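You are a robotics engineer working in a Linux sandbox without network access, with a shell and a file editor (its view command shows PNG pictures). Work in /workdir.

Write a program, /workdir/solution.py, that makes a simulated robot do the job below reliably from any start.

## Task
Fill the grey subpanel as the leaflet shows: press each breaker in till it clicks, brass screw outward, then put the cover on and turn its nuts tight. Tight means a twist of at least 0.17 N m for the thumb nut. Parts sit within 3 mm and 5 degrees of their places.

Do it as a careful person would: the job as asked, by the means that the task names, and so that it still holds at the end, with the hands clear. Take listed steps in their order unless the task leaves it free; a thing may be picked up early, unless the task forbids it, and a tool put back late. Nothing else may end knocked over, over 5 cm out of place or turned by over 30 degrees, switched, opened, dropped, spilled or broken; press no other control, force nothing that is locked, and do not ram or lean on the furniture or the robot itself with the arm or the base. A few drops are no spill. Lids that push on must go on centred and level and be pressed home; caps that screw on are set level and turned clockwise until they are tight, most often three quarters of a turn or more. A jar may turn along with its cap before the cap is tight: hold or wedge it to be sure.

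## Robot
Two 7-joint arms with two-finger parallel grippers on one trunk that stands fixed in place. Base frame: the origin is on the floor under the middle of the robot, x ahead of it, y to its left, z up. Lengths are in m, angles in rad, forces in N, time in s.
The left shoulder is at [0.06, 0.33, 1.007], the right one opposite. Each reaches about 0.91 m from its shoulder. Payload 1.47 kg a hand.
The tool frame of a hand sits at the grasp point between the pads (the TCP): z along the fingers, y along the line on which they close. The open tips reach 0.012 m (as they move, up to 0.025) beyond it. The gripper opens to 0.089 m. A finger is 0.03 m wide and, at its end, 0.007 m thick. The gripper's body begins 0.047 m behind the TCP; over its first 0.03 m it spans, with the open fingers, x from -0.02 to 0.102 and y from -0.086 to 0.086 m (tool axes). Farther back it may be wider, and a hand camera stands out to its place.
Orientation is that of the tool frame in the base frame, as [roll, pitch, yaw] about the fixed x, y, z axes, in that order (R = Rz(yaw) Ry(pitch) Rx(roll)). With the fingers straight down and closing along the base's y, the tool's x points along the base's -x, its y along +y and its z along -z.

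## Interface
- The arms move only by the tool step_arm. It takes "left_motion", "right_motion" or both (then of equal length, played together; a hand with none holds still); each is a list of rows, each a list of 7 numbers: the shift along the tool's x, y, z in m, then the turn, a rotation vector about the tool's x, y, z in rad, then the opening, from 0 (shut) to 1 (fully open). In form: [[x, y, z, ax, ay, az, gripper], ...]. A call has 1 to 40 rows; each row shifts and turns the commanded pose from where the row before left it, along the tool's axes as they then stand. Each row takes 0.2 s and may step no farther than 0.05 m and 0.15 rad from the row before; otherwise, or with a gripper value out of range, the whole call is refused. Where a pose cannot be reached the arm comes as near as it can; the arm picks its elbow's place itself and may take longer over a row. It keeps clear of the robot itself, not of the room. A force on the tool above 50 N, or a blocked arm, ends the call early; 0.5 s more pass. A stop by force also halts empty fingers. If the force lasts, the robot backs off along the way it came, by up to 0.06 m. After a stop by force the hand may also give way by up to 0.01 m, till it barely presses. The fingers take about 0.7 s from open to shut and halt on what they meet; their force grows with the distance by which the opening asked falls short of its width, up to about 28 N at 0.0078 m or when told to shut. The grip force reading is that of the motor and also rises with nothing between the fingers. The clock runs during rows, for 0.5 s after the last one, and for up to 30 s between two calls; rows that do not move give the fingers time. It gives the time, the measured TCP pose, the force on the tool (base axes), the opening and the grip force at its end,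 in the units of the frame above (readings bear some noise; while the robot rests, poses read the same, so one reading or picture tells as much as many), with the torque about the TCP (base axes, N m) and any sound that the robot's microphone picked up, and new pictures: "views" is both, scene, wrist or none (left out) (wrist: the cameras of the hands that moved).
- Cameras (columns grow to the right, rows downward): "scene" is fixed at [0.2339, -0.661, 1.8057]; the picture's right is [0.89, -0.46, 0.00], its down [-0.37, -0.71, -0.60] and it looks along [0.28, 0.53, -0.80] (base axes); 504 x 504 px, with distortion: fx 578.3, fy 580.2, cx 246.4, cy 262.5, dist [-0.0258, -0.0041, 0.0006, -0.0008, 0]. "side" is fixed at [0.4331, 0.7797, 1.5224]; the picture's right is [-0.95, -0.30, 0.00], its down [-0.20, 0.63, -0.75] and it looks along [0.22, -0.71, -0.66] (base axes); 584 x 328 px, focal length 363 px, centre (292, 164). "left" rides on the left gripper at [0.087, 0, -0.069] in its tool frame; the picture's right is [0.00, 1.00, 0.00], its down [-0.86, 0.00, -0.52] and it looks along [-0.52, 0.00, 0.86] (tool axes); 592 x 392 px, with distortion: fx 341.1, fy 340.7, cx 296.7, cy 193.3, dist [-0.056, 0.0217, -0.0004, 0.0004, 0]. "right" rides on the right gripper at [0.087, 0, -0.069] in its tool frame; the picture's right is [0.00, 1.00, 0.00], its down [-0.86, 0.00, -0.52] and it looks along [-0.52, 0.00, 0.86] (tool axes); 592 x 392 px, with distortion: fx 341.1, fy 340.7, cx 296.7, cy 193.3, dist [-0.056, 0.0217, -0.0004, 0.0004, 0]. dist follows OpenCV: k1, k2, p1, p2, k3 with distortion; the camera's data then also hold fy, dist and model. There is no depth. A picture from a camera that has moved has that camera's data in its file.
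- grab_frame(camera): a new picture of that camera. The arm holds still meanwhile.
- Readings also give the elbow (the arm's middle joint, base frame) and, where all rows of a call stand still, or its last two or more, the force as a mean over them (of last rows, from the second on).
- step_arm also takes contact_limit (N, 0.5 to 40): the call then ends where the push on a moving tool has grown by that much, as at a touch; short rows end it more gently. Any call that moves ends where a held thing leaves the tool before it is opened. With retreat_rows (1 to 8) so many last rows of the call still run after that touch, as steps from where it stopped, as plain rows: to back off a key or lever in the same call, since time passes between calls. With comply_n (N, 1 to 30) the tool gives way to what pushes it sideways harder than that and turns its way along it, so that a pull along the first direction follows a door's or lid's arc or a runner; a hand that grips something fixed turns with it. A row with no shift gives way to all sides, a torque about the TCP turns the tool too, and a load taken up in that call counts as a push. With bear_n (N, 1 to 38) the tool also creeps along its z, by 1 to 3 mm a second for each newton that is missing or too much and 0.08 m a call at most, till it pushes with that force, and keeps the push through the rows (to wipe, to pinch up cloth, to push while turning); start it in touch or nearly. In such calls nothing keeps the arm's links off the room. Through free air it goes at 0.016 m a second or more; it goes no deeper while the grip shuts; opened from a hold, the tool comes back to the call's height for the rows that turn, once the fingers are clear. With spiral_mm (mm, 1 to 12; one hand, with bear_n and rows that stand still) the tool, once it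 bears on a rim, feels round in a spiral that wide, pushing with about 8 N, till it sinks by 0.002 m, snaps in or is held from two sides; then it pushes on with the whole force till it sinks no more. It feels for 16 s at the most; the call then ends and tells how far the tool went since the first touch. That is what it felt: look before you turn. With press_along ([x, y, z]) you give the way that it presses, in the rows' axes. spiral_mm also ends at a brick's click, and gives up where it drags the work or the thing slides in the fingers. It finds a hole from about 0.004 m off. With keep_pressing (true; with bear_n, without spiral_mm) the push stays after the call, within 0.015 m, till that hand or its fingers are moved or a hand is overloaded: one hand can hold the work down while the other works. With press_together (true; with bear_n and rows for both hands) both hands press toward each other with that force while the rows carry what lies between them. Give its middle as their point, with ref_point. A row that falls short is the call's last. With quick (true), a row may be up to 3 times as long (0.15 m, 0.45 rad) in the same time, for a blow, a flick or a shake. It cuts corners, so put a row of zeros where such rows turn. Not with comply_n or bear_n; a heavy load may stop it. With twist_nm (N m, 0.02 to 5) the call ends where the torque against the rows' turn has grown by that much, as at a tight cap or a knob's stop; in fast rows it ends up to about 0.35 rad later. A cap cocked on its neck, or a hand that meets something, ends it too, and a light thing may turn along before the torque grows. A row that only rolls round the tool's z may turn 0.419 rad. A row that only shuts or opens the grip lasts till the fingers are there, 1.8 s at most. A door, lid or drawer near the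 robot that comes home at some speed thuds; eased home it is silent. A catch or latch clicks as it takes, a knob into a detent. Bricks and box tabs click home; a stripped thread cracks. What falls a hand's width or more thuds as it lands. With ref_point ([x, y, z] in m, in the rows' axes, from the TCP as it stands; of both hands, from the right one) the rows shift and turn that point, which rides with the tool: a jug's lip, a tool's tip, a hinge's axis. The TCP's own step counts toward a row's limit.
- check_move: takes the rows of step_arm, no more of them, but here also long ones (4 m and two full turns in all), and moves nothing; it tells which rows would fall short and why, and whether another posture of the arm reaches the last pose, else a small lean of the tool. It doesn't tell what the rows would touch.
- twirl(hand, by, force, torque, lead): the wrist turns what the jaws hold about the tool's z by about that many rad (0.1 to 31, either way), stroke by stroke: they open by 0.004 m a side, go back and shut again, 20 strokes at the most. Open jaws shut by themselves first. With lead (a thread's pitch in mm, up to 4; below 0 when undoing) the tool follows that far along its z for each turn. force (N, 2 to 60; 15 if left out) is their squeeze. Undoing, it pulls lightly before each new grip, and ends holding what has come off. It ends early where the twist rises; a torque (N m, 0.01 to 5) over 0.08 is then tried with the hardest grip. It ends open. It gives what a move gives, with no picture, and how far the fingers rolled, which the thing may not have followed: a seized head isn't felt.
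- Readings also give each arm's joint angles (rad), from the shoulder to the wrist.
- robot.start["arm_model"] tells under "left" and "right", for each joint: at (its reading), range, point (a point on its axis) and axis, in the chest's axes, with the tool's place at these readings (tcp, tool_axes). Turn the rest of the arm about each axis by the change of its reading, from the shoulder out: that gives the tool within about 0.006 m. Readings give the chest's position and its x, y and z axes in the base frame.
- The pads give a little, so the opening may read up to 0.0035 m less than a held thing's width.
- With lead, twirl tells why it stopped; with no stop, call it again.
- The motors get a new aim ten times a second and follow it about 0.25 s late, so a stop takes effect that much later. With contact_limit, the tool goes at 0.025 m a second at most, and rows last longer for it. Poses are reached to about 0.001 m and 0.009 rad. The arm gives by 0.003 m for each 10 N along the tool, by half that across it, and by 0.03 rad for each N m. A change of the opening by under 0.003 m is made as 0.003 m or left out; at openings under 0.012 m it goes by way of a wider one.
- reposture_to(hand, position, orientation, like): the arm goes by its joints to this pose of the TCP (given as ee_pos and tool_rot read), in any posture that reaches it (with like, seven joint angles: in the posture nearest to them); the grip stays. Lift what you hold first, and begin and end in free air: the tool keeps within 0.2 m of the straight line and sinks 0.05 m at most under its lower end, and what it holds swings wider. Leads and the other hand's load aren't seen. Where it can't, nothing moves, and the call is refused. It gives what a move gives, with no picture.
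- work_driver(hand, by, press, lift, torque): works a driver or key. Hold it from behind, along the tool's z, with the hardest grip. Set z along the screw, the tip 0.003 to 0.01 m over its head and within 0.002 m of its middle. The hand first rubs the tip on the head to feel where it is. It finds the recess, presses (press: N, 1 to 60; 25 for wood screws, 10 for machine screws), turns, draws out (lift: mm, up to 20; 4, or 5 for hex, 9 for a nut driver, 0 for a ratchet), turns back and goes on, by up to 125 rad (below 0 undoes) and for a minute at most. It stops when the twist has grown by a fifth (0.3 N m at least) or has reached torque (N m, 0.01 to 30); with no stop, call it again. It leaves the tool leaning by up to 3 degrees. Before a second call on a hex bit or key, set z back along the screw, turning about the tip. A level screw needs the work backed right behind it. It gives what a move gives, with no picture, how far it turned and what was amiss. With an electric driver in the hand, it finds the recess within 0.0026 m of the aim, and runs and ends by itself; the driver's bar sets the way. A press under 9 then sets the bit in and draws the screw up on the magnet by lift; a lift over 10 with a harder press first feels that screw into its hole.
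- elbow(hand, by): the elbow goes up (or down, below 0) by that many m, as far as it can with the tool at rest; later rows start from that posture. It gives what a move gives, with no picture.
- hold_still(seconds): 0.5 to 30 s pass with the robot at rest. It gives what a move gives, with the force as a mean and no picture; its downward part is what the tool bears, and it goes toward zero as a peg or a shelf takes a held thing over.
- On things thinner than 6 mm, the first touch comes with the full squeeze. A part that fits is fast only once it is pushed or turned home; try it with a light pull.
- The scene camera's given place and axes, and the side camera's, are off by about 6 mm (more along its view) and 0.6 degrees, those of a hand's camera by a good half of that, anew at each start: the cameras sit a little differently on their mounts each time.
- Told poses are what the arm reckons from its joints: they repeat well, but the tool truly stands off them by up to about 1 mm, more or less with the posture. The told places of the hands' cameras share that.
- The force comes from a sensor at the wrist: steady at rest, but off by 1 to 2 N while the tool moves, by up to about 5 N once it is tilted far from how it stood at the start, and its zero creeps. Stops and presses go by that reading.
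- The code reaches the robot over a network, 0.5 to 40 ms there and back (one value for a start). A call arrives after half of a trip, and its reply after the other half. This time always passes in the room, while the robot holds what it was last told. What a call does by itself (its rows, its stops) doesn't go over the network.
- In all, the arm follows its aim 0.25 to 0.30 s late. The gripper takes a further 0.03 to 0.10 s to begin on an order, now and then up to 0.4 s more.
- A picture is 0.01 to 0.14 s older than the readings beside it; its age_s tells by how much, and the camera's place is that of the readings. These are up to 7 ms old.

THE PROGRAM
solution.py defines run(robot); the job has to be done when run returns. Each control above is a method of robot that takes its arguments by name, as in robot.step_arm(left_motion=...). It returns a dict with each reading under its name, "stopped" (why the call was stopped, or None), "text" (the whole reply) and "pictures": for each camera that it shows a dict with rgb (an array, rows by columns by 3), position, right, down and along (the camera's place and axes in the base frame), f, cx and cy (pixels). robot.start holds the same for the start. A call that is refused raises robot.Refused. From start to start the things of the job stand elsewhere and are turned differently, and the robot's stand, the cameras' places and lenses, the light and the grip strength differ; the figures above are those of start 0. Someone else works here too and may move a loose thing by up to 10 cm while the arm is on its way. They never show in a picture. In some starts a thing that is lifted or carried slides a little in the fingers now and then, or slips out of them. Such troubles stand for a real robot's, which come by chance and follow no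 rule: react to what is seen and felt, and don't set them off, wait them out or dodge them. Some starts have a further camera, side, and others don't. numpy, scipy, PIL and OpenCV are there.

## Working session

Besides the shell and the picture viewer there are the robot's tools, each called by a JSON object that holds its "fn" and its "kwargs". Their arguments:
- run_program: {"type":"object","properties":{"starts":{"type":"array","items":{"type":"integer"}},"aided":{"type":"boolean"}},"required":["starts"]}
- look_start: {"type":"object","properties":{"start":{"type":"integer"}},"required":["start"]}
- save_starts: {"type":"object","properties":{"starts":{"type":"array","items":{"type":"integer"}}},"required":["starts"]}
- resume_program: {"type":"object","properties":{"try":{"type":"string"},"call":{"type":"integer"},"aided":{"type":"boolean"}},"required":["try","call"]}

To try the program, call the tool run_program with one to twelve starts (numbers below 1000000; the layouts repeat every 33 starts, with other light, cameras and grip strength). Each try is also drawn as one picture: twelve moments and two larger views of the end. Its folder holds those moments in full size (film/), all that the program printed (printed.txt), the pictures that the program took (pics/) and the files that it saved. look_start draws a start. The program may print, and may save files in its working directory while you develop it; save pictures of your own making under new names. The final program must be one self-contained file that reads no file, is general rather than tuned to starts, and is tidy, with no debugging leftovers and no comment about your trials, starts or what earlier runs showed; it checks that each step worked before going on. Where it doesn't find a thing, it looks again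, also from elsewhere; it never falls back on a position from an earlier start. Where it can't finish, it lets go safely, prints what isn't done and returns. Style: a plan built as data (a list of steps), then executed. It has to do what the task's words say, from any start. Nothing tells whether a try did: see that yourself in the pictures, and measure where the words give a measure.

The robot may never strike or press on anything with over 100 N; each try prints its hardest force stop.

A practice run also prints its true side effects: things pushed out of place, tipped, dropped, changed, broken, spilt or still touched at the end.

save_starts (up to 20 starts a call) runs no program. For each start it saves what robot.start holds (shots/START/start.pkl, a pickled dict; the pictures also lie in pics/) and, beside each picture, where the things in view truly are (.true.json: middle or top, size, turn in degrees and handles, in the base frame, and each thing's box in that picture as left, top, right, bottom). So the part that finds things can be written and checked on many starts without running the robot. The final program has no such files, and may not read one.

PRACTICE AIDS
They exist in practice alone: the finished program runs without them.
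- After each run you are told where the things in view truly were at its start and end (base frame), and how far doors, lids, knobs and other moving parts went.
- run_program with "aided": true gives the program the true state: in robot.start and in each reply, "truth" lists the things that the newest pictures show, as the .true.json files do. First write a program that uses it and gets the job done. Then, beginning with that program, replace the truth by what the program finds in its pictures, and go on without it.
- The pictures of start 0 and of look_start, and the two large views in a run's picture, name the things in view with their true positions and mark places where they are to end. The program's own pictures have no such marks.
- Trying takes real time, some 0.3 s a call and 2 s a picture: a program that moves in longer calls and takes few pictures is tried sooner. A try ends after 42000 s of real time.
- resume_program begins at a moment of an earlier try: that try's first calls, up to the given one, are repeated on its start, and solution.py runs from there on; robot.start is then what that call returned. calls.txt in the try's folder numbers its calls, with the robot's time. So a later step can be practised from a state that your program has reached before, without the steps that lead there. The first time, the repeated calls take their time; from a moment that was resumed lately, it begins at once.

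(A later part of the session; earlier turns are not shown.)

{"fn": "run_program", "kwargs": {"starts": [101,102,103,104,105,106,107,108], "aided": true}}

```text
start 101: the program ran to its end; ended at 258 s after 237 calls; force stops 18, the hardest at 79 N; side effects: subpanel lights on the floor; picture: runs/015_start101/film.png
truly, at the start (base frame, m): main breaker middle [0.595, 0.274, 0.776], turned -102.0 degrees; red breaker middle [0.818, -0.293, 0.775], turned -84.0 degrees; red breaker middle [0.804, -0.44, 0.775], turned -87.0 degrees; blue breaker middle [0.746, -0.205, 0.775], turned -78.0 degrees; white breaker middle [0.694, -0.413, 0.775], turned -67.0 degrees; blue breaker middle [0.713, -0.303, 0.775], turned -95.0 degrees; blue breaker middle [0.563, -0.308, 0.775], turned -111.0 degrees; blue breaker middle [0.592, -0.428, 0.775], turned -92.0 degrees; red breaker middle [0.597, -0.203, 0.775], turned -78.0 degrees; double breaker middle [0.578, 0.166, 0.776], turned -85.0 degrees; white breaker middle [0.572, -0.374, 0.775], turned -87.0 degrees; red breaker middle [0.595, -0.255, 0.775], turned -90.0 degrees; double breaker middle [0.594, 0.369, 0.776], turned -113.0 degrees; panel cover middle [0.77, 0.302, 0.767], turned -90.0 degrees; thumb nut middle [0.566, 0.09, 0.747], turned -100.0 degrees; thumb nut middle [0.532, -0.011, 0.747], turned -90.0 degrees
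truly, at the end (base frame, m): main breaker middle [0.676, 0.056, 0.786], turned -90.0 degrees; red breaker middle [0.818, -0.293, 0.775], turned -84.0 degrees; red breaker middle [0.804, -0.44, 0.775], turned -87.0 degrees; blue breaker middle [0.68, -0.083, 0.822], turned -90.0 degrees; white breaker middle [0.757, -0.124, 0.788], turned -89.0 degrees; blue breaker middle [0.675, -0.137, 0.793], turned -90.0 degrees; blue breaker middle [0.667, -0.429, 0.035], turned -120.0 degrees; blue breaker middle [0.676, -0.062, 0.775], turned 83.0 degrees; red breaker middle [0.691, -0.035, 0.817], turned -84.0 degrees; double breaker middle [0.578, 0.166, 0.776], turned -85.0 degrees; white breaker middle [0.755, -0.059, 0.786], turned 91.0 degrees; red breaker middle [0.675, -0.008, 0.786], turned -90.0 degrees; double breaker middle [0.594, 0.369, 0.776], turned -113.0 degrees; panel cover middle [0.77, 0.302, 0.767], turned -90.0 degrees; thumb nut middle [0.566, 0.09, 0.747], turned -100.0 degrees; thumb nut middle [0.532, -0.011, 0.747], turned -90.0 degrees
2 -0.2] M [0.03, -0.06, -0.01] w 0.0504 0.1 q4 1.262  
   END {'name': 'blue breaker', 'centre': [0.675, -0.118, 0.797], 'size': [0.025, 0.076, 0.071], 'yaw': -108.0, 'tilt': 11, 'foot_top_z': [0.757, 0.837]}
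JOB 8 right blue breaker [0.746, -0.205, 0.775] -78.0 -1 7 -90 0
grip 235.4 [ 0.7455 -0.2048  0.8172] F [-0.4 -0.2  0.2] M [0.01, -0.01, -0.01] w 0.04 27.9 q4 0.937  
lift 236.4 [ 0.7457 -0.2045  0.9059] F [-0.2  0.  -2.1] M [-0.01, -0.03, -0.02] w 0.04 28.5 q4 0.717  
carried 237.8 [ 0.6746 -0.0841  0.9127] F [ 0.5 -0.6 -1. ] M [0.06, 0.06, -0.01] w 0.04 28.1 q4 1.115  
   in hand [-0.3 -0.6 -0.1] -90.0 0 grasp err [ 0.3 -0.4 -0.1]
STOP 238.9 [ 0.6734 -0.0844  0.8634] F [ 0.1 -1.   1.8] M [0.06, -0.05, -0.01] w 0.04 28.0 q4 1.215 stopped in row 2 (right hand): the force on the tool passed its limit  
STOP 241.4 [ 0.6767 -0.0829  0.8636] F [-1.6 -1.2  4.1] M [-0.01, 0.13, 0.01] w 0.04 27.6 q4 1.215 stopped in row 1 (right hand): the force on the tool passed its limit  
STOP 242.5 [ 0.6769 -0.0829  0.8636] F [ 0.7 -0.3  1.1] M [0.05, -0.01, -0.02] w 0.04 28.0 q4 1.22 stopped in row 3 (right hand): the force on the tool changed by as muc 
   OFF [-2.5  0. ] dz 35.2 lat [1.2 0.6]
STOP 245.7 [ 0.6784 -0.0821  0.8635] F [-1.7 -1.2  3.7] M [-0.04, 0.09, 0.01] w 0.04 27.4 q4 1.199 stopped in row 1 (right hand): the force on the tool passed its limit  
STOP 247.6 [ 0.6785 -0.0821  0.8633] F [ 0.3 -0.7  1. ] M [0.06, -0.02, -0.02] w 0.04 27.9 q4 1.206 stopped in row 3 (right hand): the force on the tool changed by as muc 
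   OFF [-0.  0.] dz 34.9 lat [2.8 1.4]
NOT IN
   push 249.2 [ 0.6789 -0.0818  0.8633] F [-7.8 -4.  26.3] M [-0.05, 0.65, 0.06] w 0.04 27.5 q4 1.196  
   push 250.0 [ 0.679  -0.0819  0.8632] F [-6.8 -3.9 30.8] M [-0.06, 0.78, 0.09] w 0.04 27.8 q4 1.197  
   push 250.8 [ 0.6795 -0.0821  0.8634] F [-9.2 -5.2 35.9] M [-0.06, 0.91, 0.1] w 0.04 28.0 q4 1.194  
   push 251.6 [ 0.6798 -0.0819  0.8634] F [-11.5  -6.2  41.3] M [-0.12, 1.06, 0.11] w 0.04 27.9 q4 1.19  
   push 252.3 [ 0.6802 -0.0817  0.8635] F [-14.2  -7.4  46.4] M [-0.16, 1.14, 0.13] w 0.04 28.0 q4 1.185  
   PUSHED 4 dz 35.1 None
   eased 253.1 [ 0.6801 -0.0818  0.8635] F [ 0.  -0.5 19.8] M [0.1, 0.48, 0.08] w 0.04 28.4 q4 1.201  
   clear 256.8 [ 0.6763 -0.084   0.8951] F [ 0.3 -0.1  0.1] M [0.01, 0.04, -0.02] w 0.0504 0.1 q4 1.162  
   END {'name': 'blue breaker', 'centre': [0.676, -0.062, 0.775], 'size': [0.025, 0.076, 0.071], 'yaw': 83.0, 'tilt': 91, 'foot_top_z': [0.761, 0.788]}

start 102: the program ran to its end; ended at 293 s after 281 calls; force stops 16, the hardest at 315 N; side effects: none; picture: runs/015_start102/film.png
truly, at the start (base frame, m): main breaker middle [0.586, 0.297, 0.776], turned -93.0 degrees; red breaker middle [0.702, -0.308, 0.775], turned -83.0 degrees; red breaker middle [0.829, -0.363, 0.775], turned -114.0 degrees; blue breaker middle [0.737, -0.194, 0.775], turned -102.0 degrees; white breaker middle [0.733, -0.407, 0.775], turned -59.0 degrees; blue breaker middle [0.714, -0.252, 0.775], turned -75.0 degrees; blue breaker middle [0.569, -0.305, 0.775], turned -93.0 degrees; blue breaker middle [0.619, -0.415, 0.775], turned -97.0 degrees; red breaker middle [0.564, -0.187, 0.775], turned -96.0 degrees; double breaker middle [0.582, 0.196, 0.776], turned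 -81.0 degrees; white breaker middle [0.562, -0.353, 0.775], turned -88.0 degrees; red breaker middle [0.619, -0.245, 0.775], turned -99.0 degrees; double breaker middle [0.586, 0.396, 0.776], turned -83.0 degrees; panel cover middle [0.77, 0.302, 0.767], turned -90.0 degrees; thumb nut middle [0.561, 0.071, 0.747], turned -114.0 degrees; thumb nut middle [0.549, 0.008, 0.747], turned -107.0 degrees
truly, at the end (base frame, m): main breaker middle [0.676, 0.056, 0.786], turned -90.0 degrees; red breaker middle [0.678, -0.033, 0.822], turned -91.0 degrees; red breaker middle [0.829, -0.363, 0.775], turned -114.0 degrees; blue breaker middle [0.737, -0.194, 0.775], turned -102.0 degrees; white breaker middle [0.675, -0.084, 0.786], turned -90.0 degrees; blue breaker middle [0.675, -0.109, 0.786], turned -90.0 degrees; blue breaker middle [0.678, -0.013, 0.774], turned 170.0 degrees; blue breaker middle [0.675, 0.018, 0.821], turned -90.0 degrees; red breaker middle [0.754, -0.058, 0.786], turned 89.0 degrees; double breaker middle [0.582, 0.196, 0.776], turned -81.0 degrees; white breaker middle [0.754, -0.033, 0.786], turned 89.0 degrees; red breaker middle [0.666, -0.008, 0.821], turned -90.0 degrees; double breaker middle [0.586, 0.396, 0.776], turned -83.0 degrees; panel cover middle [0.77, 0.302, 0.767], turned -90.0 degrees; thumb nut middle [0.561, 0.071, 0.747], turned -114.0 degrees; thumb nut middle [0.549, 0.008, 0.747], turned -107.0 degrees
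: [0.675, -0.109, 0.786], 'size': [0.025, 0.076, 0.071], 'yaw': -90.0, 'tilt': 0, 'foot_top_z': [0.75, 0.821]}
JOB 8 right white breaker [0.733, -0.407, 0.775] -59.0 -1 7 -90 0
grip 264.8 [ 0.733  -0.4076  0.8168] F [-0.3  0.   0.9] M [0.0, -0.01, -0.01] w 0.04 28.3 q4 1.143  
lift 265.9 [ 0.7329 -0.4066  0.9065] F [ 0.3  0.1 -1.1] M [-0.02, 0.06, 0.0] w 0.04 28.1 q4 1.002  
carried 268.9 [ 0.6762 -0.0848  0.9124] F [ 0.  -0.1 -1. ] M [0.0, 0.01, 0.0] w 0.04 27.7 q4 1.126  
   in hand [-0.2 -0.1  0.2] -90.0 0 grasp err [-0.5 -0.3  0.3]
STOP 273.1 [ 0.6766 -0.0822  0.833 ] F [ 0.7 -2.  -0.5] M [-0.23, 0.0, 0.09] w 0.04 27.3 q4 1.227 stopped in row 6 (right hand): the force on the tool changed by as muc 
   OFF [0.  2.5] dz 4.6 lat [0.9 1.3]
STOP 278.4 [ 0.6762 -0.0828  0.8366] F [ 0.   0.2 -0.2] M [0.0, -0.01, -0.01] w 0.04 27.9 q4 1.229 stopped in row 5 (right hand): the force on the tool changed by as muc 
   OFF [0. 0.] dz 8.2 lat [0.5 0.7]
NOT IN
   push 279.9 [ 0.6749 -0.0834  0.8426] F [-0.2 -0.6 -0.8] M [0.08, -0.03, -0.01] w 0.04 27.5 q4 1.234  
   push 280.7 [ 0.6749 -0.0835  0.8383] F [ 0.2  0.1 -1.2] M [-0.01, 0.02, 0.0] w 0.04 27.9 q4 1.237  
   push 281.5 [ 0.6757 -0.0834  0.8367] F [1.8 0.3 2.7] M [-0.01, -0.02, 0.02] w 0.04 27.6 q4 1.244  
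   push 282.2 [ 0.6757 -0.0833  0.8364] F [ 0.1 -0.1  8. ] M [-0.14, 0.01, -0.01] w 0.04 28.3 q4 1.251  
   push 283.0 [ 0.6759 -0.0833  0.8362] F [-1.9 -1.1 13.1] M [-0.22, 0.2, -0.01] w 0.04 28.1 q4 1.243  
   push 283.8 [ 0.6761 -0.0832  0.836 ] F [-3.5 -1.7 17.2] M [-0.29, 0.4, -0.03] w 0.04 27.9 q4 1.234  
   push 284.5 [ 0.6763 -0.0832  0.8359] F [-6.  -2.9 22.5] M [-0.38, 0.63, -0.05] w 0.04 28.2 q4 1.225  
   push 285.3 [ 0.6764 -0.0832  0.8358] F [-8.7 -4.  28.7] M [-0.5, 0.8, -0.07] w 0.04 28.2 q4 1.218  
   push 286.1 [ 0.6765 -0.0831  0.8357] F [-11.1  -5.2  34.1] M [-0.59, 0.97, -0.09] w 0.04 27.7 q4 1.211  
   push 286.8 [ 0.6766 -0.0831  0.8356] F [-13.4  -6.2  39.7] M [-0.7, 1.15, -0.1] w 0.04 28.0 q4 1.204  
   push 287.6 [ 0.6765 -0.0832  0.8355] F [-15.9  -7.1  44.8] M [-0.8, 1.28, -0.12] w 0.04 27.9 q4 1.199  
   PUSHED 10 dz 7.1 None
   eased 289.1 [ 0.6749 -0.0844  0.8443] F [ 0.3  0.5 -1. ] M [0.0, 0.06, 0.01] w 0.04 27.8 q4 1.239  
   clear 291.9 [ 0.6748 -0.0841  0.8961] F [ 0.1 -0.1 -0.6] M [0.01, 0.02, 0.0] w 0.0504 0.1 q4 1.164  
   END {'name': 'white breaker', 'centre': [0.675, -0.084, 0.786], 'size': [0.025, 0.076, 0.071], 'yaw': -90.0, 'tilt': 0, 'foot_top_z': [0.75, 0.821]}

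start 103: the program ran to its end; ended at 231 s after 229 calls; force stops 3, the hardest at 63 N; side effects: none; picture: runs/015_start103/film.png
truly, at the start (base frame, m): main breaker middle [0.606, 0.3, 0.776], turned -92.0 degrees; red breaker middle [0.734, -0.304, 0.775], turned -87.0 degrees; red breaker middle [0.711, -0.419, 0.775], turned -106.0 degrees; blue breaker middle [0.812, -0.229, 0.775], turned -70.0 degrees; white breaker middle [0.723, -0.352, 0.775], turned -84.0 degrees; blue breaker middle [0.708, -0.224, 0.775], turned -89.0 degrees; blue breaker middle [0.611, -0.32, 0.775], turned -82.0 degrees; blue breaker middle [0.601, -0.41, 0.775], turned -91.0 degrees; red breaker middle [0.6, -0.207, 0.775], turned -78.0 degrees; double breaker middle [0.58, 0.194, 0.776], turned -99.0 degrees; white breaker middle [0.595, -0.365, 0.775], turned -90.0 degrees; red breaker middle [0.564, -0.259, 0.775], turned -92.0 degrees; double breaker middle [0.568, 0.379, 0.776], turned -103.0 degrees; panel cover middle [0.77, 0.302, 0.767], turned -90.0 degrees; thumb nut middle [0.559, 0.074, 0.747], turned -123.0 degrees; thumb nut middle [0.554, 0.003, 0.747], turned -74.0 degrees
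truly, at the end (base frame, m): main breaker middle [0.676, 0.056, 0.787], turned -90.0 degrees; red breaker middle [0.734, -0.304, 0.775], turned -87.0 degrees; red breaker middle [0.682, -0.108, 0.822], turned -90.0 degrees; blue breaker middle [0.814, -0.229, 0.776], turned -67.0 degrees; white breaker middle [0.545, -0.387, 0.752], turned 123.0 degrees; blue breaker middle [0.751, -0.198, 0.778], turned 1.0 degrees; blue breaker middle [0.673, -0.034, 0.811], turned -90.0 degrees; blue breaker middle [0.675, -0.006, 0.786], turned -90.0 degrees; red breaker middle [0.675, 0.019, 0.787], turned -90.0 degrees; double breaker middle [0.58, 0.194, 0.776], turned -99.0 degrees; white breaker middle [0.755, -0.058, 0.786], turned 90.0 degrees; red breaker middle [0.681, -0.091, 0.774], turned -180.0 degrees; double breaker middle [0.568, 0.379, 0.776], turned -103.0 degrees; panel cover middle [0.77, 0.302, 0.767], turned -90.0 degrees; thumb nut middle [0.559, 0.074, 0.747], turned -123.0 degrees; thumb nut middle [0.554, 0.003, 0.747], turned -74.0 degrees
2  0.9072] F [-0.2 -0.2 -1.6] M [0.02, -0.02, -0.01] w 0.0399 27.6 q4 1.14  
carried 200.2 [ 0.6756 -0.1101  0.9128] F [-0.1  0.1 -1.1] M [-0.02, 0.02, -0.01] w 0.0399 27.8 q4 1.157  
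   in hand [ 0.5  0.1 -0.2] -90.0 0 grasp err [-0.   0.  -0.2]
STOP 202.8 [ 0.6815 -0.1112  0.8632] F [-1.6  0.3  3.6] M [0.01, 0.12, 0.01] w 0.0399 28.0 q4 1.248 stopped in row 1 (right hand): the force on the tool passed its limit  
STOP 204.7 [ 0.682  -0.111   0.8632] F [-1.5 -0.2  2.4] M [-0.01, 0.07, 0.0] w 0.0399 27.7 q4 1.243 stopped in row 3 (right hand): the force on the tool changed by as muc 
   OFF [ 1.5 -2.5] dz 34.8 lat [ 6.3 -2.1]
STOP 208.0 [ 0.6816 -0.1095  0.863 ] F [-2.1 -0.2  4.6] M [0.0, 0.15, 0.02] w 0.0399 28.0 q4 1.253 stopped in row 1 (right hand): the force on the tool passed its limit  
STOP 209.8 [ 0.6818 -0.1092  0.863 ] F [-1.7 -0.9  3.7] M [-0.05, 0.13, 0.0] w 0.0399 28.1 q4 1.255 stopped in row 3 (right hand): the force on the tool changed by as muc 
   OFF [ 0. -0.] dz 34.6 lat [ 6.1 -0.3]
NOT IN
   push 211.3 [ 0.6817 -0.1092  0.8628] F [-2.9 -4.4 28.5] M [-0.15, -0.22, -0.04] w 0.0399 27.8 q4 1.257  
   push 212.1 [ 0.6815 -0.1091  0.8627] F [-4.1 -5.4 33.9] M [-0.14, -0.19, -0.02] w 0.0399 27.4 q4 1.262  
   push 212.8 [ 0.6813 -0.1089  0.8628] F [-6.3 -6.5 39.2] M [-0.21, -0.07, 0.0] w 0.0399 27.6 q4 1.26  
   push 213.6 [ 0.6816 -0.1087  0.8628] F [-8.4 -7.8 44.7] M [-0.26, 0.07, 0.01] w 0.0399 27.7 q4 1.257  
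   PUSHED 3 dz 34.4 None
   eased 214.3 [ 0.6814 -0.1086  0.8628] F [ 0.6 -2.4 22.4] M [-0.08, -0.5, -0.06] w 0.0399 27.8 q4 1.267  
   clear 218.0 [ 0.6752 -0.1087  0.8951] F [-0.1  0.  -0.1] M [-0.01, 0.02, -0.01] w 0.0505 0.0 q4 1.206  
   END {'name': 'red breaker', 'centre': [0.681, -0.091, 0.774], 'size': [0.025, 0.076, 0.071], 'yaw': -180.0, 'tilt': 90, 'foot_top_z': [0.76, 0.788]}
JOB 8 right white breaker [0.723, -0.352, 0.775] -84.0 -1 7 -90 0
grip 227.1 [ 0.7229 -0.3514  0.8169] F [-0.1  0.  -0.1] M [-0.01, 0.02, -0.01] w 0.0399 27.9 q4 1.213  
STOP 228.3 [ 0.7231 -0.352   0.9086] F [ 0.2 -0.1  0. ] M [0.02, 0.07, -0.01] w 0.0008 2.7 q4 1.101 stopped in row 2 (right hand): the held thing left the tool; the comma 
carried 231.0 [ 0.6761 -0.0848  0.9131] F [-0.1 -0.1 -0.4] M [0.0, 0.02, 0.0] w 0.0 20.2 q4 1.091  
   in hand [ 79.   26.8 -85.5] 90.0 0 grasp err [ 0.6 -0.   0.2]
LOST {'name': 'white breaker', 'centre': [0.755, -0.058, 0.786], 'size': [0.025, 0.076, 0.071], 'yaw': 90.0, 'tilt': 0, 'foot_top_z': [0.75, 0.821]}

start 104: the program ran to its end; ended at 261 s after 248 calls; force stops 6, the hardest at 62 N; side effects: none; picture: runs/015_start104/film.png
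truly, at the start (base frame, m): main breaker middle [0.574, 0.269, 0.776], turned -91.0 degrees; red breaker middle [0.762, -0.315, 0.775], turned -106.0 degrees; red breaker middle [0.745, -0.419, 0.775], turned -72.0 degrees; blue breaker middle [0.806, -0.184, 0.775], turned -68.0 degrees; white breaker middle [0.705, -0.365, 0.775], turned -90.0 degrees; blue breaker middle [0.693, -0.213, 0.775], turned -82.0 degrees; blue breaker middle [0.587, -0.302, 0.775], turned -89.0 degrees; blue breaker middle [0.554, -0.43, 0.775], turned -90.0 degrees; red breaker middle [0.564, -0.203, 0.775], turned -95.0 degrees; double breaker middle [0.565, 0.195, 0.776], turned -89.0 degrees; white breaker middle [0.588, -0.365, 0.775], turned -68.0 degrees; red breaker middle [0.595, -0.255, 0.775], turned -90.0 degrees; double breaker middle [0.602, 0.344, 0.776], turned -77.0 degrees; panel cover middle [0.77, 0.302, 0.767], turned -90.0 degrees; thumb nut middle [0.549, 0.06, 0.747], turned -68.0 degrees; thumb nut middle [0.543, 0.007, 0.747], turned -78.0 degrees
truly, at the end (base frame, m): main breaker middle [0.676, 0.056, 0.786], turned -90.0 degrees; red breaker middle [0.762, -0.315, 0.775], turned -106.0 degrees; red breaker middle [0.681, -0.084, 0.823], turned -90.0 degrees; blue breaker middle [0.806, -0.184, 0.775], turned -68.0 degrees; white breaker middle [0.682, -0.11, 0.795], turned -92.0 degrees; blue breaker middle [0.681, 0.001, 0.809], turned -76.0 degrees; blue breaker middle [0.561, -0.29, 0.752], turned -89.0 degrees; blue breaker middle [0.755, -0.033, 0.786], turned 90.0 degrees; red breaker middle [0.754, -0.058, 0.786], turned 90.0 degrees; double breaker middle [0.565, 0.195, 0.776], turned -89.0 degrees; white breaker middle [0.673, -0.061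, 0.775], turned -2.0 degrees; red breaker middle [0.596, -0.196, 0.752], turned -97.0 degrees; double breaker middle [0.602, 0.344, 0.776], turned -77.0 degrees; panel cover middle [0.77, 0.302, 0.767], turned -90.0 degrees; thumb nut middle [0.549, 0.06, 0.747], turned -68.0 degrees; thumb nut middle [0.543, 0.007, 0.747], turned -78.0 degrees
USHED 7 dz -2.1 None
   eased 225.9 [ 0.6768 -0.1082  0.8561] F [ 0.8  0.  -0.6] M [0.0, 0.14, -0.01] w 0.0399 27.8 q4 1.271  
   clear 228.7 [ 0.677  -0.1077  0.9063] F [0.6 0.1 0. ] M [0.0, 0.1, -0.01] w 0.0504 0.1 q4 1.19  
   END {'name': 'white breaker', 'centre': [0.684, -0.109, 0.795], 'size': [0.025, 0.076, 0.071], 'yaw': -89.0, 'tilt': 18, 'foot_top_z': [0.749, 0.841]}
JOB 8 right red breaker [0.745, -0.419, 0.775] -72.0 -1 7 -90 0
grip 238.2 [ 0.7451 -0.419   0.8165] F [ 0.5 -0.3  0.6] M [0.06, 0.13, 0.0] w 0.0399 27.8 q4 1.012  
lift 239.3 [ 0.7449 -0.4189  0.9064] F [ 0.7  0.  -0.5] M [0.01, 0.13, 0.0] w 0.0399 27.1 q4 0.838  
carried 241.6 [ 0.6772 -0.0825  0.9119] F [ 1.1  0.4 -0.6] M [-0.05, 0.17, 0.0] w 0.0399 27.9 q4 1.1  
   in hand [ 0.  -0.5  0.7] -90.0 0 grasp err [-0.   0.1  0.6]
STOP 244.3 [ 0.6805 -0.0835  0.8633] F [0.1 0.  2.9] M [0.02, 0.22, 0.01] w 0.0399 28.2 q4 1.199 stopped in row 1 (right hand): the force on the tool passed its limit  
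STOP 246.1 [ 0.6803 -0.084   0.8633] F [0.1 0.5 1.8] M [-0.06, 0.11, 0.0] w 0.0399 27.7 q4 1.208 stopped in row 3 (right hand): the force on the tool changed by as muc 
   OFF [ 0.  -1.5] dz 34.9 lat [ 4.6 -0.5]
STOP 249.4 [ 0.6808 -0.0836  0.8634] F [-0.4 -0.1  2.9] M [0.05, 0.23, -0.01] w 0.0399 27.9 q4 1.201 stopped in row 1 (right hand): the force on the tool passed its limit  
STOP 251.2 [ 0.6807 -0.0838  0.8634] F [ 0.3 -0.1  1.6] M [0.0, 0.13, -0.01] w 0.0399 27.9 q4 1.203 stopped in row 3 (right hand): the force on the tool changed by as muc 
   OFF [ 0. -0.] dz 35.0 lat [ 5.  -0.3]
NOT IN
   push 252.8 [ 0.6808 -0.0836  0.8633] F [-3.3 -3.8 26.7] M [-0.1, 0.6, 0.09] w 0.0399 27.2 q4 1.192  
   push 253.6 [ 0.6809 -0.0836  0.8633] F [-3.5 -4.7 31.2] M [-0.12, 0.74, 0.1] w 0.0399 28.0 q4 1.192  
   push 254.3 [ 0.681  -0.0835  0.8633] F [-5.4 -5.5 36.5] M [-0.21, 0.92, 0.13] w 0.0399 28.0 q4 1.189  
   push 255.1 [ 0.6812 -0.0833  0.8632] F [-7.8 -6.6 42. ] M [-0.28, 1.02, 0.16] w 0.0399 28.2 q4 1.183  
   push 255.9 [ 0.6813 -0.0833  0.8632] F [-9.7 -6.7 47. ] M [-0.34, 1.11, 0.17] w 0.0399 28.3 q4 1.183  
   PUSHED 4 dz 34.8 None
   eased 256.7 [ 0.681  -0.0837  0.8633] F [ 2.  -1.4 20.2] M [0.04, 0.38, 0.09] w 0.0399 27.8 q4 1.206  
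   clear 259.6 [ 0.6769 -0.0829  0.8962] F [0.9 0.1 0.8] M [-0.01, 0.14, 0.0] w 0.0504 0.0 q4 1.147  
   END {'name': 'white breaker', 'centre': [0.673, -0.061, 0.775], 'size': [0.025, 0.076, 0.071], 'yaw': -2.0, 'tilt': 90, 'foot_top_z': [0.762, 0.787]}

start 105: the program ran to its end; ended at 296 s after 282 calls; force stops 6, the hardest at 54 N; side effects: none; picture: runs/015_start105/film.png
truly, at the start (base frame, m): main breaker middle [0.584, 0.29, 0.776], turned -84.0 degrees; red breaker middle [0.8, -0.336, 0.775], turned -70.0 degrees; red breaker middle [0.738, -0.423, 0.775], turned -79.0 degrees; blue breaker middle [0.743, -0.187, 0.775], turned -90.0 degrees; white breaker middle [0.705, -0.341, 0.775], turned -119.0 degrees; blue breaker middle [0.714, -0.236, 0.775], turned -97.0 degrees; blue breaker middle [0.592, -0.303, 0.775], turned -90.0 degrees; blue breaker middle [0.627, -0.436, 0.775], turned -90.0 degrees; red breaker middle [0.573, -0.181, 0.775], turned -112.0 degrees; double breaker middle [0.573, 0.197, 0.776], turned -121.0 degrees; white breaker middle [0.586, -0.384, 0.775], turned -89.0 degrees; red breaker middle [0.602, -0.251, 0.775], turned -97.0 degrees; double breaker middle [0.585, 0.407, 0.776], turned -77.0 degrees; panel cover middle [0.77, 0.302, 0.767], turned -90.0 degrees; thumb nut middle [0.532, 0.122, 0.747], turned -86.0 degrees; thumb nut middle [0.534, 0.046, 0.747], turned -87.0 degrees
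truly, at the end (base frame, m): main breaker middle [0.676, 0.056, 0.786], turned -90.0 degrees; red breaker middle [0.8, -0.336, 0.775], turned -70.0 degrees; red breaker middle [0.676, -0.084, 0.793], turned -90.0 degrees; blue breaker middle [0.743, -0.187, 0.775], turned -90.0 degrees; white breaker middle [0.675, -0.033, 0.786], turned -90.0 degrees; blue breaker middle [0.675, -0.109, 0.786], turned -90.0 degrees; blue breaker middle [0.675, 0.018, 0.786], turned -90.0 degrees; blue breaker middle [0.676, -0.058, 0.793], turned -90.0 degrees; red breaker middle [0.768, -0.073, 0.775], turned 0.0 degrees; double breaker middle [0.573, 0.197, 0.776], turned -121.0 degrees; white breaker middle [0.765, -0.057, 0.823], turned 86.0 degrees; red breaker middle [0.675, -0.008, 0.786], turned -90.0 degrees; double breaker middle [0.585, 0.407, 0.776], turned -77.0 degrees; panel cover middle [0.77, 0.302, 0.767], turned -90.0 degrees; thumb nut middle [0.532, 0.122, 0.747], turned -86.0 degrees; thumb nut middle [0.534, 0.046, 0.747], turned -87.0 degrees
1.258  
   END {'name': 'blue breaker', 'centre': [0.675, -0.109, 0.786], 'size': [0.025, 0.076, 0.071], 'yaw': -90.0, 'tilt': 0, 'foot_top_z': [0.75, 0.821]}
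JOB 8 right red breaker [0.738, -0.423, 0.775] -79.0 -1 7 -90 0
grip 269.1 [ 0.7386 -0.4232  0.8164] F [-0.1  0.1  0.1] M [-0.02, -0.01, 0.0] w 0.04 27.9 q4 1.072  
lift 270.2 [ 0.7383 -0.4238  0.9061] F [ 0.4 -0.1 -2. ] M [0.01, 0.06, -0.01] w 0.04 27.7 q4 0.92  
carried 273.3 [ 0.6756 -0.0853  0.9128] F [ 0.2 -0.4 -0.9] M [0.05, 0.01, 0.0] w 0.04 27.3 q4 1.136  
   in hand [0.3 1.2 0.8] -90.0 0 grasp err [-0.3  0.6  0.7]
STOP 277.9 [ 0.6795 -0.0828  0.8419] F [ 0.9 -3.1 -0.6] M [-0.18, 0.01, 0.02] w 0.04 27.5 q4 1.213 stopped in row 4 (right hand): the force on the tool changed by as muc 
   OFF [2.5 1.5] dz 13.5 lat [3.8 0.7]
STOP 283.1 [ 0.6764 -0.0833  0.8408] F [ 0.1 -2.6 -0.2] M [-0.13, -0.03, 0.02] w 0.04 27.7 q4 1.236 stopped in row 4 (right hand): the force on the tool changed by as muc 
   OFF [0. 0.] dz 12.4 lat [0.7 0.2]
NOT IN
   push 284.6 [ 0.6762 -0.0827  0.8435] F [ 0.1 -3.1 -0.5] M [-0.07, 0.0, 0.07] w 0.04 27.6 q4 1.229  
   push 285.4 [ 0.6762 -0.0831  0.8411] F [-0.3 -3.3  1.9] M [-0.11, 0.06, 0.08] w 0.04 28.0 q4 1.23  
   push 286.2 [ 0.6764 -0.0833  0.8407] F [-3.2 -5.   6.9] M [-0.04, 0.2, 0.12] w 0.04 27.8 q4 1.229  
   push 287.0 [ 0.6763 -0.0835  0.8406] F [-6.3 -6.3 12.6] M [-0.01, 0.26, 0.19] w 0.04 27.7 q4 1.23  
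   push 287.7 [ 0.6766 -0.0838  0.8405] F [-9.3 -8.2 18.3] M [0.05, 0.39, 0.31] w 0.04 27.4 q4 1.23  
   push 288.5 [ 0.6766 -0.0839  0.8404] F [-9.1 -9.  23. ] M [0.05, 0.54, 0.34] w 0.04 27.4 q4 1.232  
   push 289.3 [ 0.6768 -0.0839  0.8403] F [-12.5 -10.5  28.5] M [0.03, 0.59, 0.39] w 0.04 28.1 q4 1.232  
   push 290.0 [ 0.6774 -0.0837  0.8402] F [-15.8 -12.6  34.3] M [0.1, 0.76, 0.45] w 0.04 28.0 q4 1.23  
   push 290.8 [ 0.6776 -0.0837  0.8401] F [-18.1 -13.6  38.1] M [0.07, 0.75, 0.54] w 0.04 28.1 q4 1.23  
STOP 291.8 [ 0.6779 -0.0838  0.8407] F [-3.  -3.3  2.4] M [-0.05, 0.12, 0.07] w 0.04 28.2 q4 1.23 stopped in row 1 (right hand): the force on the tool passed its limit  
   PUSHED 9 dz 12.3 None
   eased 292.7 [ 0.6785 -0.0835  0.8793] F [-0.1  0.  -1.2] M [-0.06, -0.01, 0.0] w 0.04 28.1 q4 1.18  
   clear 295.4 [ 0.6777 -0.0825  0.9291] F [ 0.  -0.4 -0.2] M [0.05, -0.01, 0.0] w 0.0504 0.1 q4 1.084  
   END {'name': 'red breaker', 'centre': [0.676, -0.084, 0.793], 'size': [0.025, 0.076, 0.071], 'yaw': -90.0, 'tilt': 15, 'foot_top_z': [0.749, 0.837]}

start 106: the program ran to its end; ended at 265 s after 264 calls; force stops 8, the hardest at 65 N; side effects: none; picture: runs/015_start106/film.png
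truly, at the start (base frame, m): main breaker middle [0.603, 0.29, 0.776], turned -97.0 degrees; red breaker middle [0.713, -0.314, 0.775], turned -82.0 degrees; red breaker middle [0.757, -0.432, 0.775], turned -78.0 degrees; blue breaker middle [0.717, -0.192, 0.775], turned -89.0 degrees; white breaker middle [0.755, -0.366, 0.775], turned -85.0 degrees; blue breaker middle [0.757, -0.262, 0.775], turned -95.0 degrees; blue breaker middle [0.611, -0.302, 0.775], turned -81.0 degrees; blue breaker middle [0.657, -0.466, 0.775], turned -92.0 degrees; red breaker middle [0.596, -0.194, 0.775], turned -92.0 degrees; double breaker middle [0.581, 0.211, 0.776], turned -103.0 degrees; white breaker middle [0.607, -0.404, 0.775], turned -98.0 degrees; red breaker middle [0.61, -0.238, 0.775], turned -95.0 degrees; double breaker middle [0.58, 0.401, 0.776], turned -91.0 degrees; panel cover middle [0.77, 0.302, 0.767], turned -90.0 degrees; thumb nut middle [0.562, 0.064, 0.747], turned -69.0 degrees; thumb nut middle [0.536, -0.004, 0.747], turned -95.0 degrees
truly, at the end (base frame, m): main breaker middle [0.676, 0.056, 0.786], turned -90.0 degrees; red breaker middle [0.679, -0.033, 0.8], turned -90.0 degrees; red breaker middle [0.757, -0.432, 0.775], turned -78.0 degrees; blue breaker middle [0.675, -0.109, 0.786], turned -90.0 degrees; white breaker middle [0.755, -0.366, 0.775], turned -85.0 degrees; blue breaker middle [0.757, -0.262, 0.775], turned -95.0 degrees; blue breaker middle [0.676, -0.008, 0.786], turned -90.0 degrees; blue breaker middle [0.675, -0.058, 0.786], turned -90.0 degrees; red breaker middle [0.755, -0.033, 0.786], turned 90.0 degrees; double breaker middle [0.581, 0.211, 0.776], turned -103.0 degrees; white breaker middle [0.754, -0.058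, 0.786], turned 90.0 degrees; red breaker middle [0.676, 0.018, 0.791], turned -90.0 degrees; double breaker middle [0.58, 0.401, 0.776], turned -91.0 degrees; panel cover middle [0.77, 0.302, 0.767], turned -90.0 degrees; thumb nut middle [0.562, 0.064, 0.747], turned -69.0 degrees; thumb nut middle [0.536, -0.004, 0.747], turned -95.0 degrees
 233.8 [ 0.6854 -0.0322  0.8641] F [-1.1 -3.3  1.7] M [-0.16, 0.04, 0.01] w 0.0399 27.9 q4 1.007  
   push 234.6 [ 0.6855 -0.0321  0.864 ] F [-3.7 -4.5  6.5] M [-0.24, 0.05, 0.01] w 0.0399 27.8 q4 1.011  
   push 235.3 [ 0.6857 -0.0319  0.8638] F [-6.3 -5.5 11.4] M [-0.37, 0.05, 0.01] w 0.0399 27.8 q4 1.011  
   push 236.0 [ 0.6863 -0.0315  0.8635] F [-7.  -5.9 14.6] M [-0.47, -0.01, 0.02] w 0.0399 28.1 q4 1.012  
   push 236.7 [ 0.6862 -0.0314  0.8634] F [-9.5 -6.6 19.8] M [-0.58, -0.02, 0.01] w 0.0399 28.0 q4 1.018  
   push 237.5 [ 0.6863 -0.0313  0.8633] F [-11.8  -7.8  24.9] M [-0.69, 0.01, 0.01] w 0.0399 28.0 q4 1.019  
   PUSHED 11 dz 34.9 None
   eased 238.6 [ 0.6851 -0.0304  0.8893] F [-0.3  0.3 -1.3] M [-0.04, -0.04, -0.02] w 0.0399 27.8 q4 0.955  
   clear 240.5 [ 0.685  -0.0315  0.9396] F [-0.1 -0.3  0.2] M [0.03, -0.01, -0.01] w 0.0504 0.0 q4 0.805  
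   END {'name': 'red breaker', 'centre': [0.679, -0.033, 0.8], 'size': [0.025, 0.076, 0.071], 'yaw': -90.0, 'tilt': 36, 'foot_top_z': [0.749, 0.851]}
JOB 7 right blue breaker [0.717, -0.192, 0.775] -89.0 -1 8 -90 0
grip 249.5 [ 0.7171 -0.192   0.8174] F [0.  0.  0.2] M [-0.01, 0.04, -0.01] w 0.0399 27.9 q4 1.192  
lift 250.6 [ 0.7171 -0.1921  0.9072] F [ 0.5  0.1 -1.5] M [-0.01, 0.08, 0.0] w 0.0399 27.8 q4 1.059  
carried 252.5 [ 0.6759 -0.1096  0.9133] F [ 0.   0.1 -1.4] M [-0.01, 0.01, -0.01] w 0.0399 27.4 q4 1.199  
   in hand [ 0.1  0.6 -0.7] -90.0 0 grasp err [-0.   0.1 -0.3]
STOP 258.3 [ 0.6754 -0.1095  0.8285] F [ 0.1  0.1 -0.3] M [-0.03, 0.03, -0.01] w 0.0399 27.7 q4 1.319 stopped in row 6 (right hand): the force on the tool changed by as muc 
   OFF [ 0.  -1.5] dz 0.1 lat [-0.3 -0.6]
   push 259.0 [ 0.6757 -0.1094  0.8284] F [-0.2 -0.1  4.3] M [-0.01, 0.09, -0.01] w 0.0399 27.6 q4 1.323  
   push 259.7 [ 0.6759 -0.1091  0.8284] F [-2.9 -0.7 10.1] M [-0.13, 0.27, -0.04] w 0.0399 27.3 q4 1.316  
   push 260.5 [ 0.676  -0.109   0.8283] F [-5.2 -1.5 14.8] M [-0.18, 0.39, -0.07] w 0.0399 27.6 q4 1.311  
   push 261.2 [ 0.6759 -0.1094  0.8275] F [-9.7 -3.7 20.6] M [-0.13, 0.48, -0.06] w 0.0399 28.4 q4 1.312  snap
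   PUSHED 3 dz -0.9 snap
   eased 261.9 [ 0.6758 -0.1095  0.8275] F [ 3.2  1.5 -2.1] M [0.01, 0.0, -0.07] w 0.0399 27.7 q4 1.321  
   clear 263.8 [ 0.6752 -0.1103  0.8784] F [-0.2  0.  -0.4] M [0.0, -0.02, -0.01] w 0.0504 0.2 q4 1.267  
   END {'name': 'blue breaker', 'centre': [0.675, -0.109, 0.786], 'size': [0.025, 0.076, 0.071], 'yaw': -90.0, 'tilt': 0, 'foot_top_z': [0.75, 0.821]}

start 107: the program ran to its end; ended at 290 s after 286 calls; force stops 3, the hardest at 54 N; side effects: none; picture: runs/015_start107/film.png
truly, at the start (base frame, m): main breaker middle [0.556, 0.285, 0.776], turned -91.0 degrees; red breaker middle [0.828, -0.227, 0.775], turned -57.0 degrees; red breaker middle [0.837, -0.324, 0.775], turned -119.0 degrees; blue breaker middle [0.718, -0.198, 0.775], turned -102.0 degrees; white breaker middle [0.729, -0.32, 0.775], turned -95.0 degrees; blue breaker middle [0.73, -0.263, 0.775], turned -95.0 degrees; blue breaker middle [0.586, -0.312, 0.775], turned -96.0 degrees; blue breaker middle [0.647, -0.464, 0.775], turned -83.0 degrees; red breaker middle [0.623, -0.197, 0.775], turned -73.0 degrees; double breaker middle [0.571, 0.18, 0.776], turned -79.0 degrees; white breaker middle [0.698, -0.418, 0.775], turned -90.0 degrees; red breaker middle [0.637, -0.254, 0.775], turned -93.0 degrees; double breaker middle [0.587, 0.401, 0.776], turned -52.0 degrees; panel cover middle [0.77, 0.302, 0.767], turned -90.0 degrees; thumb nut middle [0.553, 0.117, 0.747], turned -92.0 degrees; thumb nut middle [0.566, 0.004, 0.747], turned -106.0 degrees
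truly, at the end (base frame, m): main breaker middle [0.676, 0.056, 0.787], turned -90.0 degrees; red breaker middle [0.828, -0.227, 0.775], turned -57.0 degrees; red breaker middle [0.837, -0.324, 0.775], turned -119.0 degrees; blue breaker middle [0.676, -0.033, 0.787], turned -91.0 degrees; white breaker middle [0.676, -0.109, 0.786], turned -90.0 degrees; blue breaker middle [0.676, -0.084, 0.787], turned -90.0 degrees; blue breaker middle [0.755, -0.033, 0.786], turned 90.0 degrees; blue breaker middle [0.675, -0.007, 0.785], turned -90.0 degrees; red breaker middle [0.755, -0.058, 0.786], turned 90.0 degrees; double breaker middle [0.571, 0.18, 0.776], turned -79.0 degrees; white breaker middle [0.675, -0.058, 0.786], turned -90.0 degrees; red breaker middle [0.675, 0.018, 0.786], turned -90.0 degrees; double breaker middle [0.587, 0.401, 0.776], turned -52.0 degrees; panel cover middle [0.77, 0.302, 0.767], turned -90.0 degrees; thumb nut middle [0.553, 0.117, 0.747], turned -92.0 degrees; thumb nut middle [0.566, 0.004, 0.747], turned -106.0 degrees
ot_top_z': [0.75, 0.821]}
JOB 8 right blue breaker [0.73, -0.263, 0.775] -95.0 -1 7 -90 0
grip 261.6 [ 0.7301 -0.2626  0.8171] F [-0.1  0.3 -0.5] M [-0.04, -0.02, 0.0] w 0.04 27.8 q4 1.178  
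lift 262.7 [ 0.7295 -0.2631  0.9069] F [ 0.2  0.1 -1.5] M [0.01, 0.01, -0.02] w 0.04 28.2 q4 1.047  
carried 265.0 [ 0.6762 -0.0843  0.9133] F [-0.1 -0.1 -1.8] M [0.01, -0.04, -0.01] w 0.04 27.5 q4 1.121  
   in hand [-0.2 -0.7  0.3] -90.0 0 grasp err [ 0.4  0.1 -0. ]
STOP 270.5 [ 0.677  -0.0841  0.8376] F [-0.9  0.2 -1.4] M [-0.01, -0.01, -0.02] w 0.04 27.5 q4 1.229 stopped in row 5 (right hand): the force on the tool changed by as muc 
   OFF [ 2.5 -1.5] dz 9.2 lat [ 1.3 -0.6]
STOP 275.1 [ 0.6754 -0.0832  0.8361] F [ 0.1  0.2 -1.1] M [-0.02, 0.01, -0.02] w 0.04 27.4 q4 1.241 stopped in row 5 (right hand): the force on the tool changed by as muc 
   OFF [ 0. -0.] dz 7.7 lat [-0.3  0.3]
NOT IN
   push 276.6 [ 0.6765 -0.084   0.8424] F [ 0.4 -0.1 -1.7] M [0.02, 0.04, -0.01] w 0.04 28.3 q4 1.23  
   push 277.4 [ 0.6763 -0.0837  0.8383] F [-0.2  0.1 -1.6] M [0.0, -0.04, -0.01] w 0.04 28.2 q4 1.234  
   push 278.1 [ 0.6761 -0.0838  0.8365] F [-1.2 -0.3  2. ] M [-0.02, 0.09, -0.01] w 0.04 27.5 q4 1.236  
   push 278.9 [ 0.6762 -0.0837  0.8363] F [-3.5 -1.8  7.5] M [-0.01, 0.3, 0.03] w 0.04 28.1 q4 1.23  
   push 279.6 [ 0.6764 -0.0837  0.8362] F [-6.6 -3.2 13.4] M [-0.06, 0.47, 0.07] w 0.04 28.2 q4 1.225  
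   push 280.4 [ 0.6765 -0.0837  0.8361] F [-8.3 -4.2 17.6] M [-0.09, 0.63, 0.08] w 0.04 28.0 q4 1.22  
   push 281.1 [ 0.6766 -0.0837  0.8361] F [-11.1  -5.6  23.4] M [-0.09, 0.77, 0.12] w 0.04 27.3 q4 1.215  
   push 281.9 [ 0.6767 -0.0836  0.8359] F [-13.7  -6.8  29.1] M [-0.16, 0.94, 0.15] w 0.04 28.3 q4 1.21  
   push 282.7 [ 0.6768 -0.0836  0.8358] F [-16.3  -7.9  34.5] M [-0.23, 1.11, 0.15] w 0.04 27.8 q4 1.204  
   push 283.4 [ 0.6769 -0.0836  0.8358] F [-18.9  -9.3  39.8] M [-0.26, 1.25, 0.16] w 0.04 28.1 q4 1.201  
STOP 284.3 [ 0.6765 -0.0836  0.8356] F [-5.3 -1.6  4.1] M [-0.02, 0.22, 0.02] w 0.04 28.0 q4 1.197 stopped in row 1 (right hand): the force on the tool passed its limit  
   PUSHED 10 dz 7.2 None
   eased 285.9 [ 0.678  -0.0835  0.8771] F [ 0.2  0.1 -1.8] M [0.0, 0.02, -0.01] w 0.04 27.6 q4 1.147  
   clear 288.6 [ 0.6773 -0.0831  0.9288] F [ 0.2  0.  -1.3] M [0.02, 0.01, -0.01] w 0.0506 0.0 q4 1.038  
   END {'name': 'blue breaker', 'centre': [0.676, -0.084, 0.787], 'size': [0.025, 0.076, 0.071], 'yaw': -90.0, 'tilt': 0, 'foot_top_z': [0.751, 0.822]}

start 108: the program ran to its end; ended at 318 s after 312 calls; force stops 8, the hardest at 64 N; side effects: none; picture: runs/015_start108/film.png
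truly, at the start (base frame, m): main breaker middle [0.569, 0.283, 0.776], turned -70.0 degrees; red breaker middle [0.814, -0.258, 0.775], turned -64.0 degrees; red breaker middle [0.782, -0.425, 0.775], turned -98.0 degrees; blue breaker middle [0.709, -0.198, 0.775], turned -78.0 degrees; white breaker middle [0.729, -0.322, 0.775], turned -82.0 degrees; blue breaker middle [0.7, -0.266, 0.775], turned -83.0 degrees; blue breaker middle [0.579, -0.306, 0.775], turned -80.0 degrees; blue breaker middle [0.655, -0.452, 0.775], turned -117.0 degrees; red breaker middle [0.577, -0.195, 0.775], turned -90.0 degrees; double breaker middle [0.58, 0.183, 0.776], turned -86.0 degrees; white breaker middle [0.595, -0.388, 0.775], turned -87.0 degrees; red breaker middle [0.583, -0.257, 0.775], turned -94.0 degrees; double breaker middle [0.581, 0.405, 0.776], turned -86.0 degrees; panel cover middle [0.77, 0.302, 0.767], turned -90.0 degrees; thumb nut middle [0.543, 0.084, 0.747], turned -91.0 degrees; thumb nut middle [0.549, 0.016, 0.747], turned -82.0 degrees
truly, at the end (base frame, m): main breaker middle [0.676, 0.056, 0.787], turned -90.0 degrees; red breaker middle [0.814, -0.258, 0.775], turned -64.0 degrees; red breaker middle [0.782, -0.425, 0.775], turned -98.0 degrees; blue breaker middle [0.675, -0.109, 0.786], turned -90.0 degrees; white breaker middle [0.675, -0.084, 0.786], turned -90.0 degrees; blue breaker middle [0.738, 0.019, 0.808], turned -174.0 degrees; blue breaker middle [0.755, -0.058, 0.786], turned 90.0 degrees; blue breaker middle [0.676, -0.052, 0.787], turned -90.0 degrees; red breaker middle [0.769, 0.01, 0.775], turned 180.0 degrees; double breaker middle [0.58, 0.183, 0.776], turned -86.0 degrees; white breaker middle [0.676, -0.007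, 0.786], turned -90.0 degrees; red breaker middle [0.676, 0.018, 0.787], turned -90.0 degrees; double breaker middle [0.581, 0.405, 0.776], turned -86.0 degrees; panel cover middle [0.77, 0.302, 0.767], turned -90.0 degrees; thumb nut middle [0.543, 0.084, 0.747], turned -91.0 degrees; thumb nut middle [0.549, 0.016, 0.747], turned -82.0 degrees
ilt': 0, 'foot_top_z': [0.75, 0.821]}
JOB 8 right white breaker [0.729, -0.322, 0.775] -82.0 -1 7 -90 0
grip 291.8 [ 0.7284 -0.3213  0.8172] F [ 0.3 -0.1  0.1] M [-0.07, 0.06, 0.01] w 0.04 28.1 q4 1.143  
lift 292.7 [ 0.7284 -0.3224  0.9067] F [ 0.4  0.5 -1.4] M [-0.07, 0.04, 0.0] w 0.04 28.1 q4 1.025  
carried 294.7 [ 0.6746 -0.0832  0.9143] F [ 0.   0.2 -0.7] M [-0.04, 0.02, 0.0] w 0.04 27.6 q4 1.061  
   in hand [0.3 0.2 0.3] -90.0 0 grasp err [ 0.8 -0.5 -0.1]
STOP 299.5 [ 0.6762 -0.0803  0.8367] F [-0.5  0.3 -0.7] M [-0.04, 0.05, -0.01] w 0.04 27.9 q4 1.14 stopped in row 4 (right hand): the force on the tool changed by as muc 
   OFF [0.  2.5] dz 8.3 lat [0.5 3.2]
STOP 304.8 [ 0.6758 -0.0833  0.8376] F [-0.7  0.1  0. ] M [-0.1, 0.08, -0.01] w 0.04 28.3 q4 1.164 stopped in row 5 (right hand): the force on the tool changed by as muc 
   OFF [0. 0.] dz 9.2 lat [0.1 0.2]
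NOT IN
   push 306.4 [ 0.676  -0.0839  0.8421] F [ 0.2  0.6 -1. ] M [-0.07, 0.04, 0.0] w 0.04 27.9 q4 1.157  
   push 307.1 [ 0.6763 -0.0839  0.8387] F [ 0.   0.5 -0.9] M [-0.05, 0.0, 0.0] w 0.04 27.8 q4 1.161  
   push 307.9 [ 0.6766 -0.0838  0.8383] F [-1.3  0.5  4.8] M [-0.11, 0.11, -0.01] w 0.04 27.7 q4 1.157  
   push 308.6 [ 0.6767 -0.0837  0.8382] F [-2.8  0.5  9.6] M [-0.19, 0.26, -0.01] w 0.04 27.7 q4 1.152  
   push 309.4 [ 0.6767 -0.0836  0.838 ] F [-4.8  0.1 15.1] M [-0.26, 0.44, 0.01] w 0.04 28.5 q4 1.147  
   push 310.2 [ 0.6767 -0.0836  0.8379] F [-4.7  1.2 20.6] M [-0.3, 0.52, -0.03] w 0.04 27.3 q4 1.148  
   push 311.0 [ 0.6766 -0.0835  0.8378] F [-6.5  0.9 26.1] M [-0.33, 0.68, -0.02] w 0.04 27.8 q4 1.147  
   push 311.9 [ 0.6766 -0.0833  0.8372] F [-8.5  0.2 31.3] M [-0.37, 0.89, -0.03] w 0.04 27.7 q4 1.143  
   push 312.7 [ 0.6766 -0.0832  0.837 ] F [-12.2  -0.9  36.5] M [-0.39, 1.03, -0.01] w 0.04 27.7 q4 1.14  
   push 313.5 [ 0.6764 -0.0832  0.8369] F [-12.5  -0.1  41.6] M [-0.44, 1.1, -0.03] w 0.04 27.6 q4 1.141  
STOP 314.5 [ 0.6761 -0.083   0.837 ] F [-5.4 -0.5  2.2] M [-0.08, 0.21, -0.04] w 0.04 27.7 q4 1.131 stopped in row 1 (right hand): the force on the tool passed its limit  
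   PUSHED 10 dz 8.6 None
   eased 315.4 [ 0.677  -0.0837  0.8807] F [ 0.3  0.2 -1.3] M [-0.03, 0.04, -0.01] w 0.04 28.1 q4 1.086  
   clear 317.3 [ 0.6768 -0.0834  0.9299] F [ 0.3  0.4 -0.4] M [-0.05, 0.03, -0.01] w 0.0504 0.1 q4 0.984  
   END {'name': 'white breaker', 'centre': [0.675, -0.084, 0.786], 'size': [0.025, 0.076, 0.071], 'yaw': -90.0, 'tilt': 0, 'foot_top_z': [0.75, 0.821]}
```

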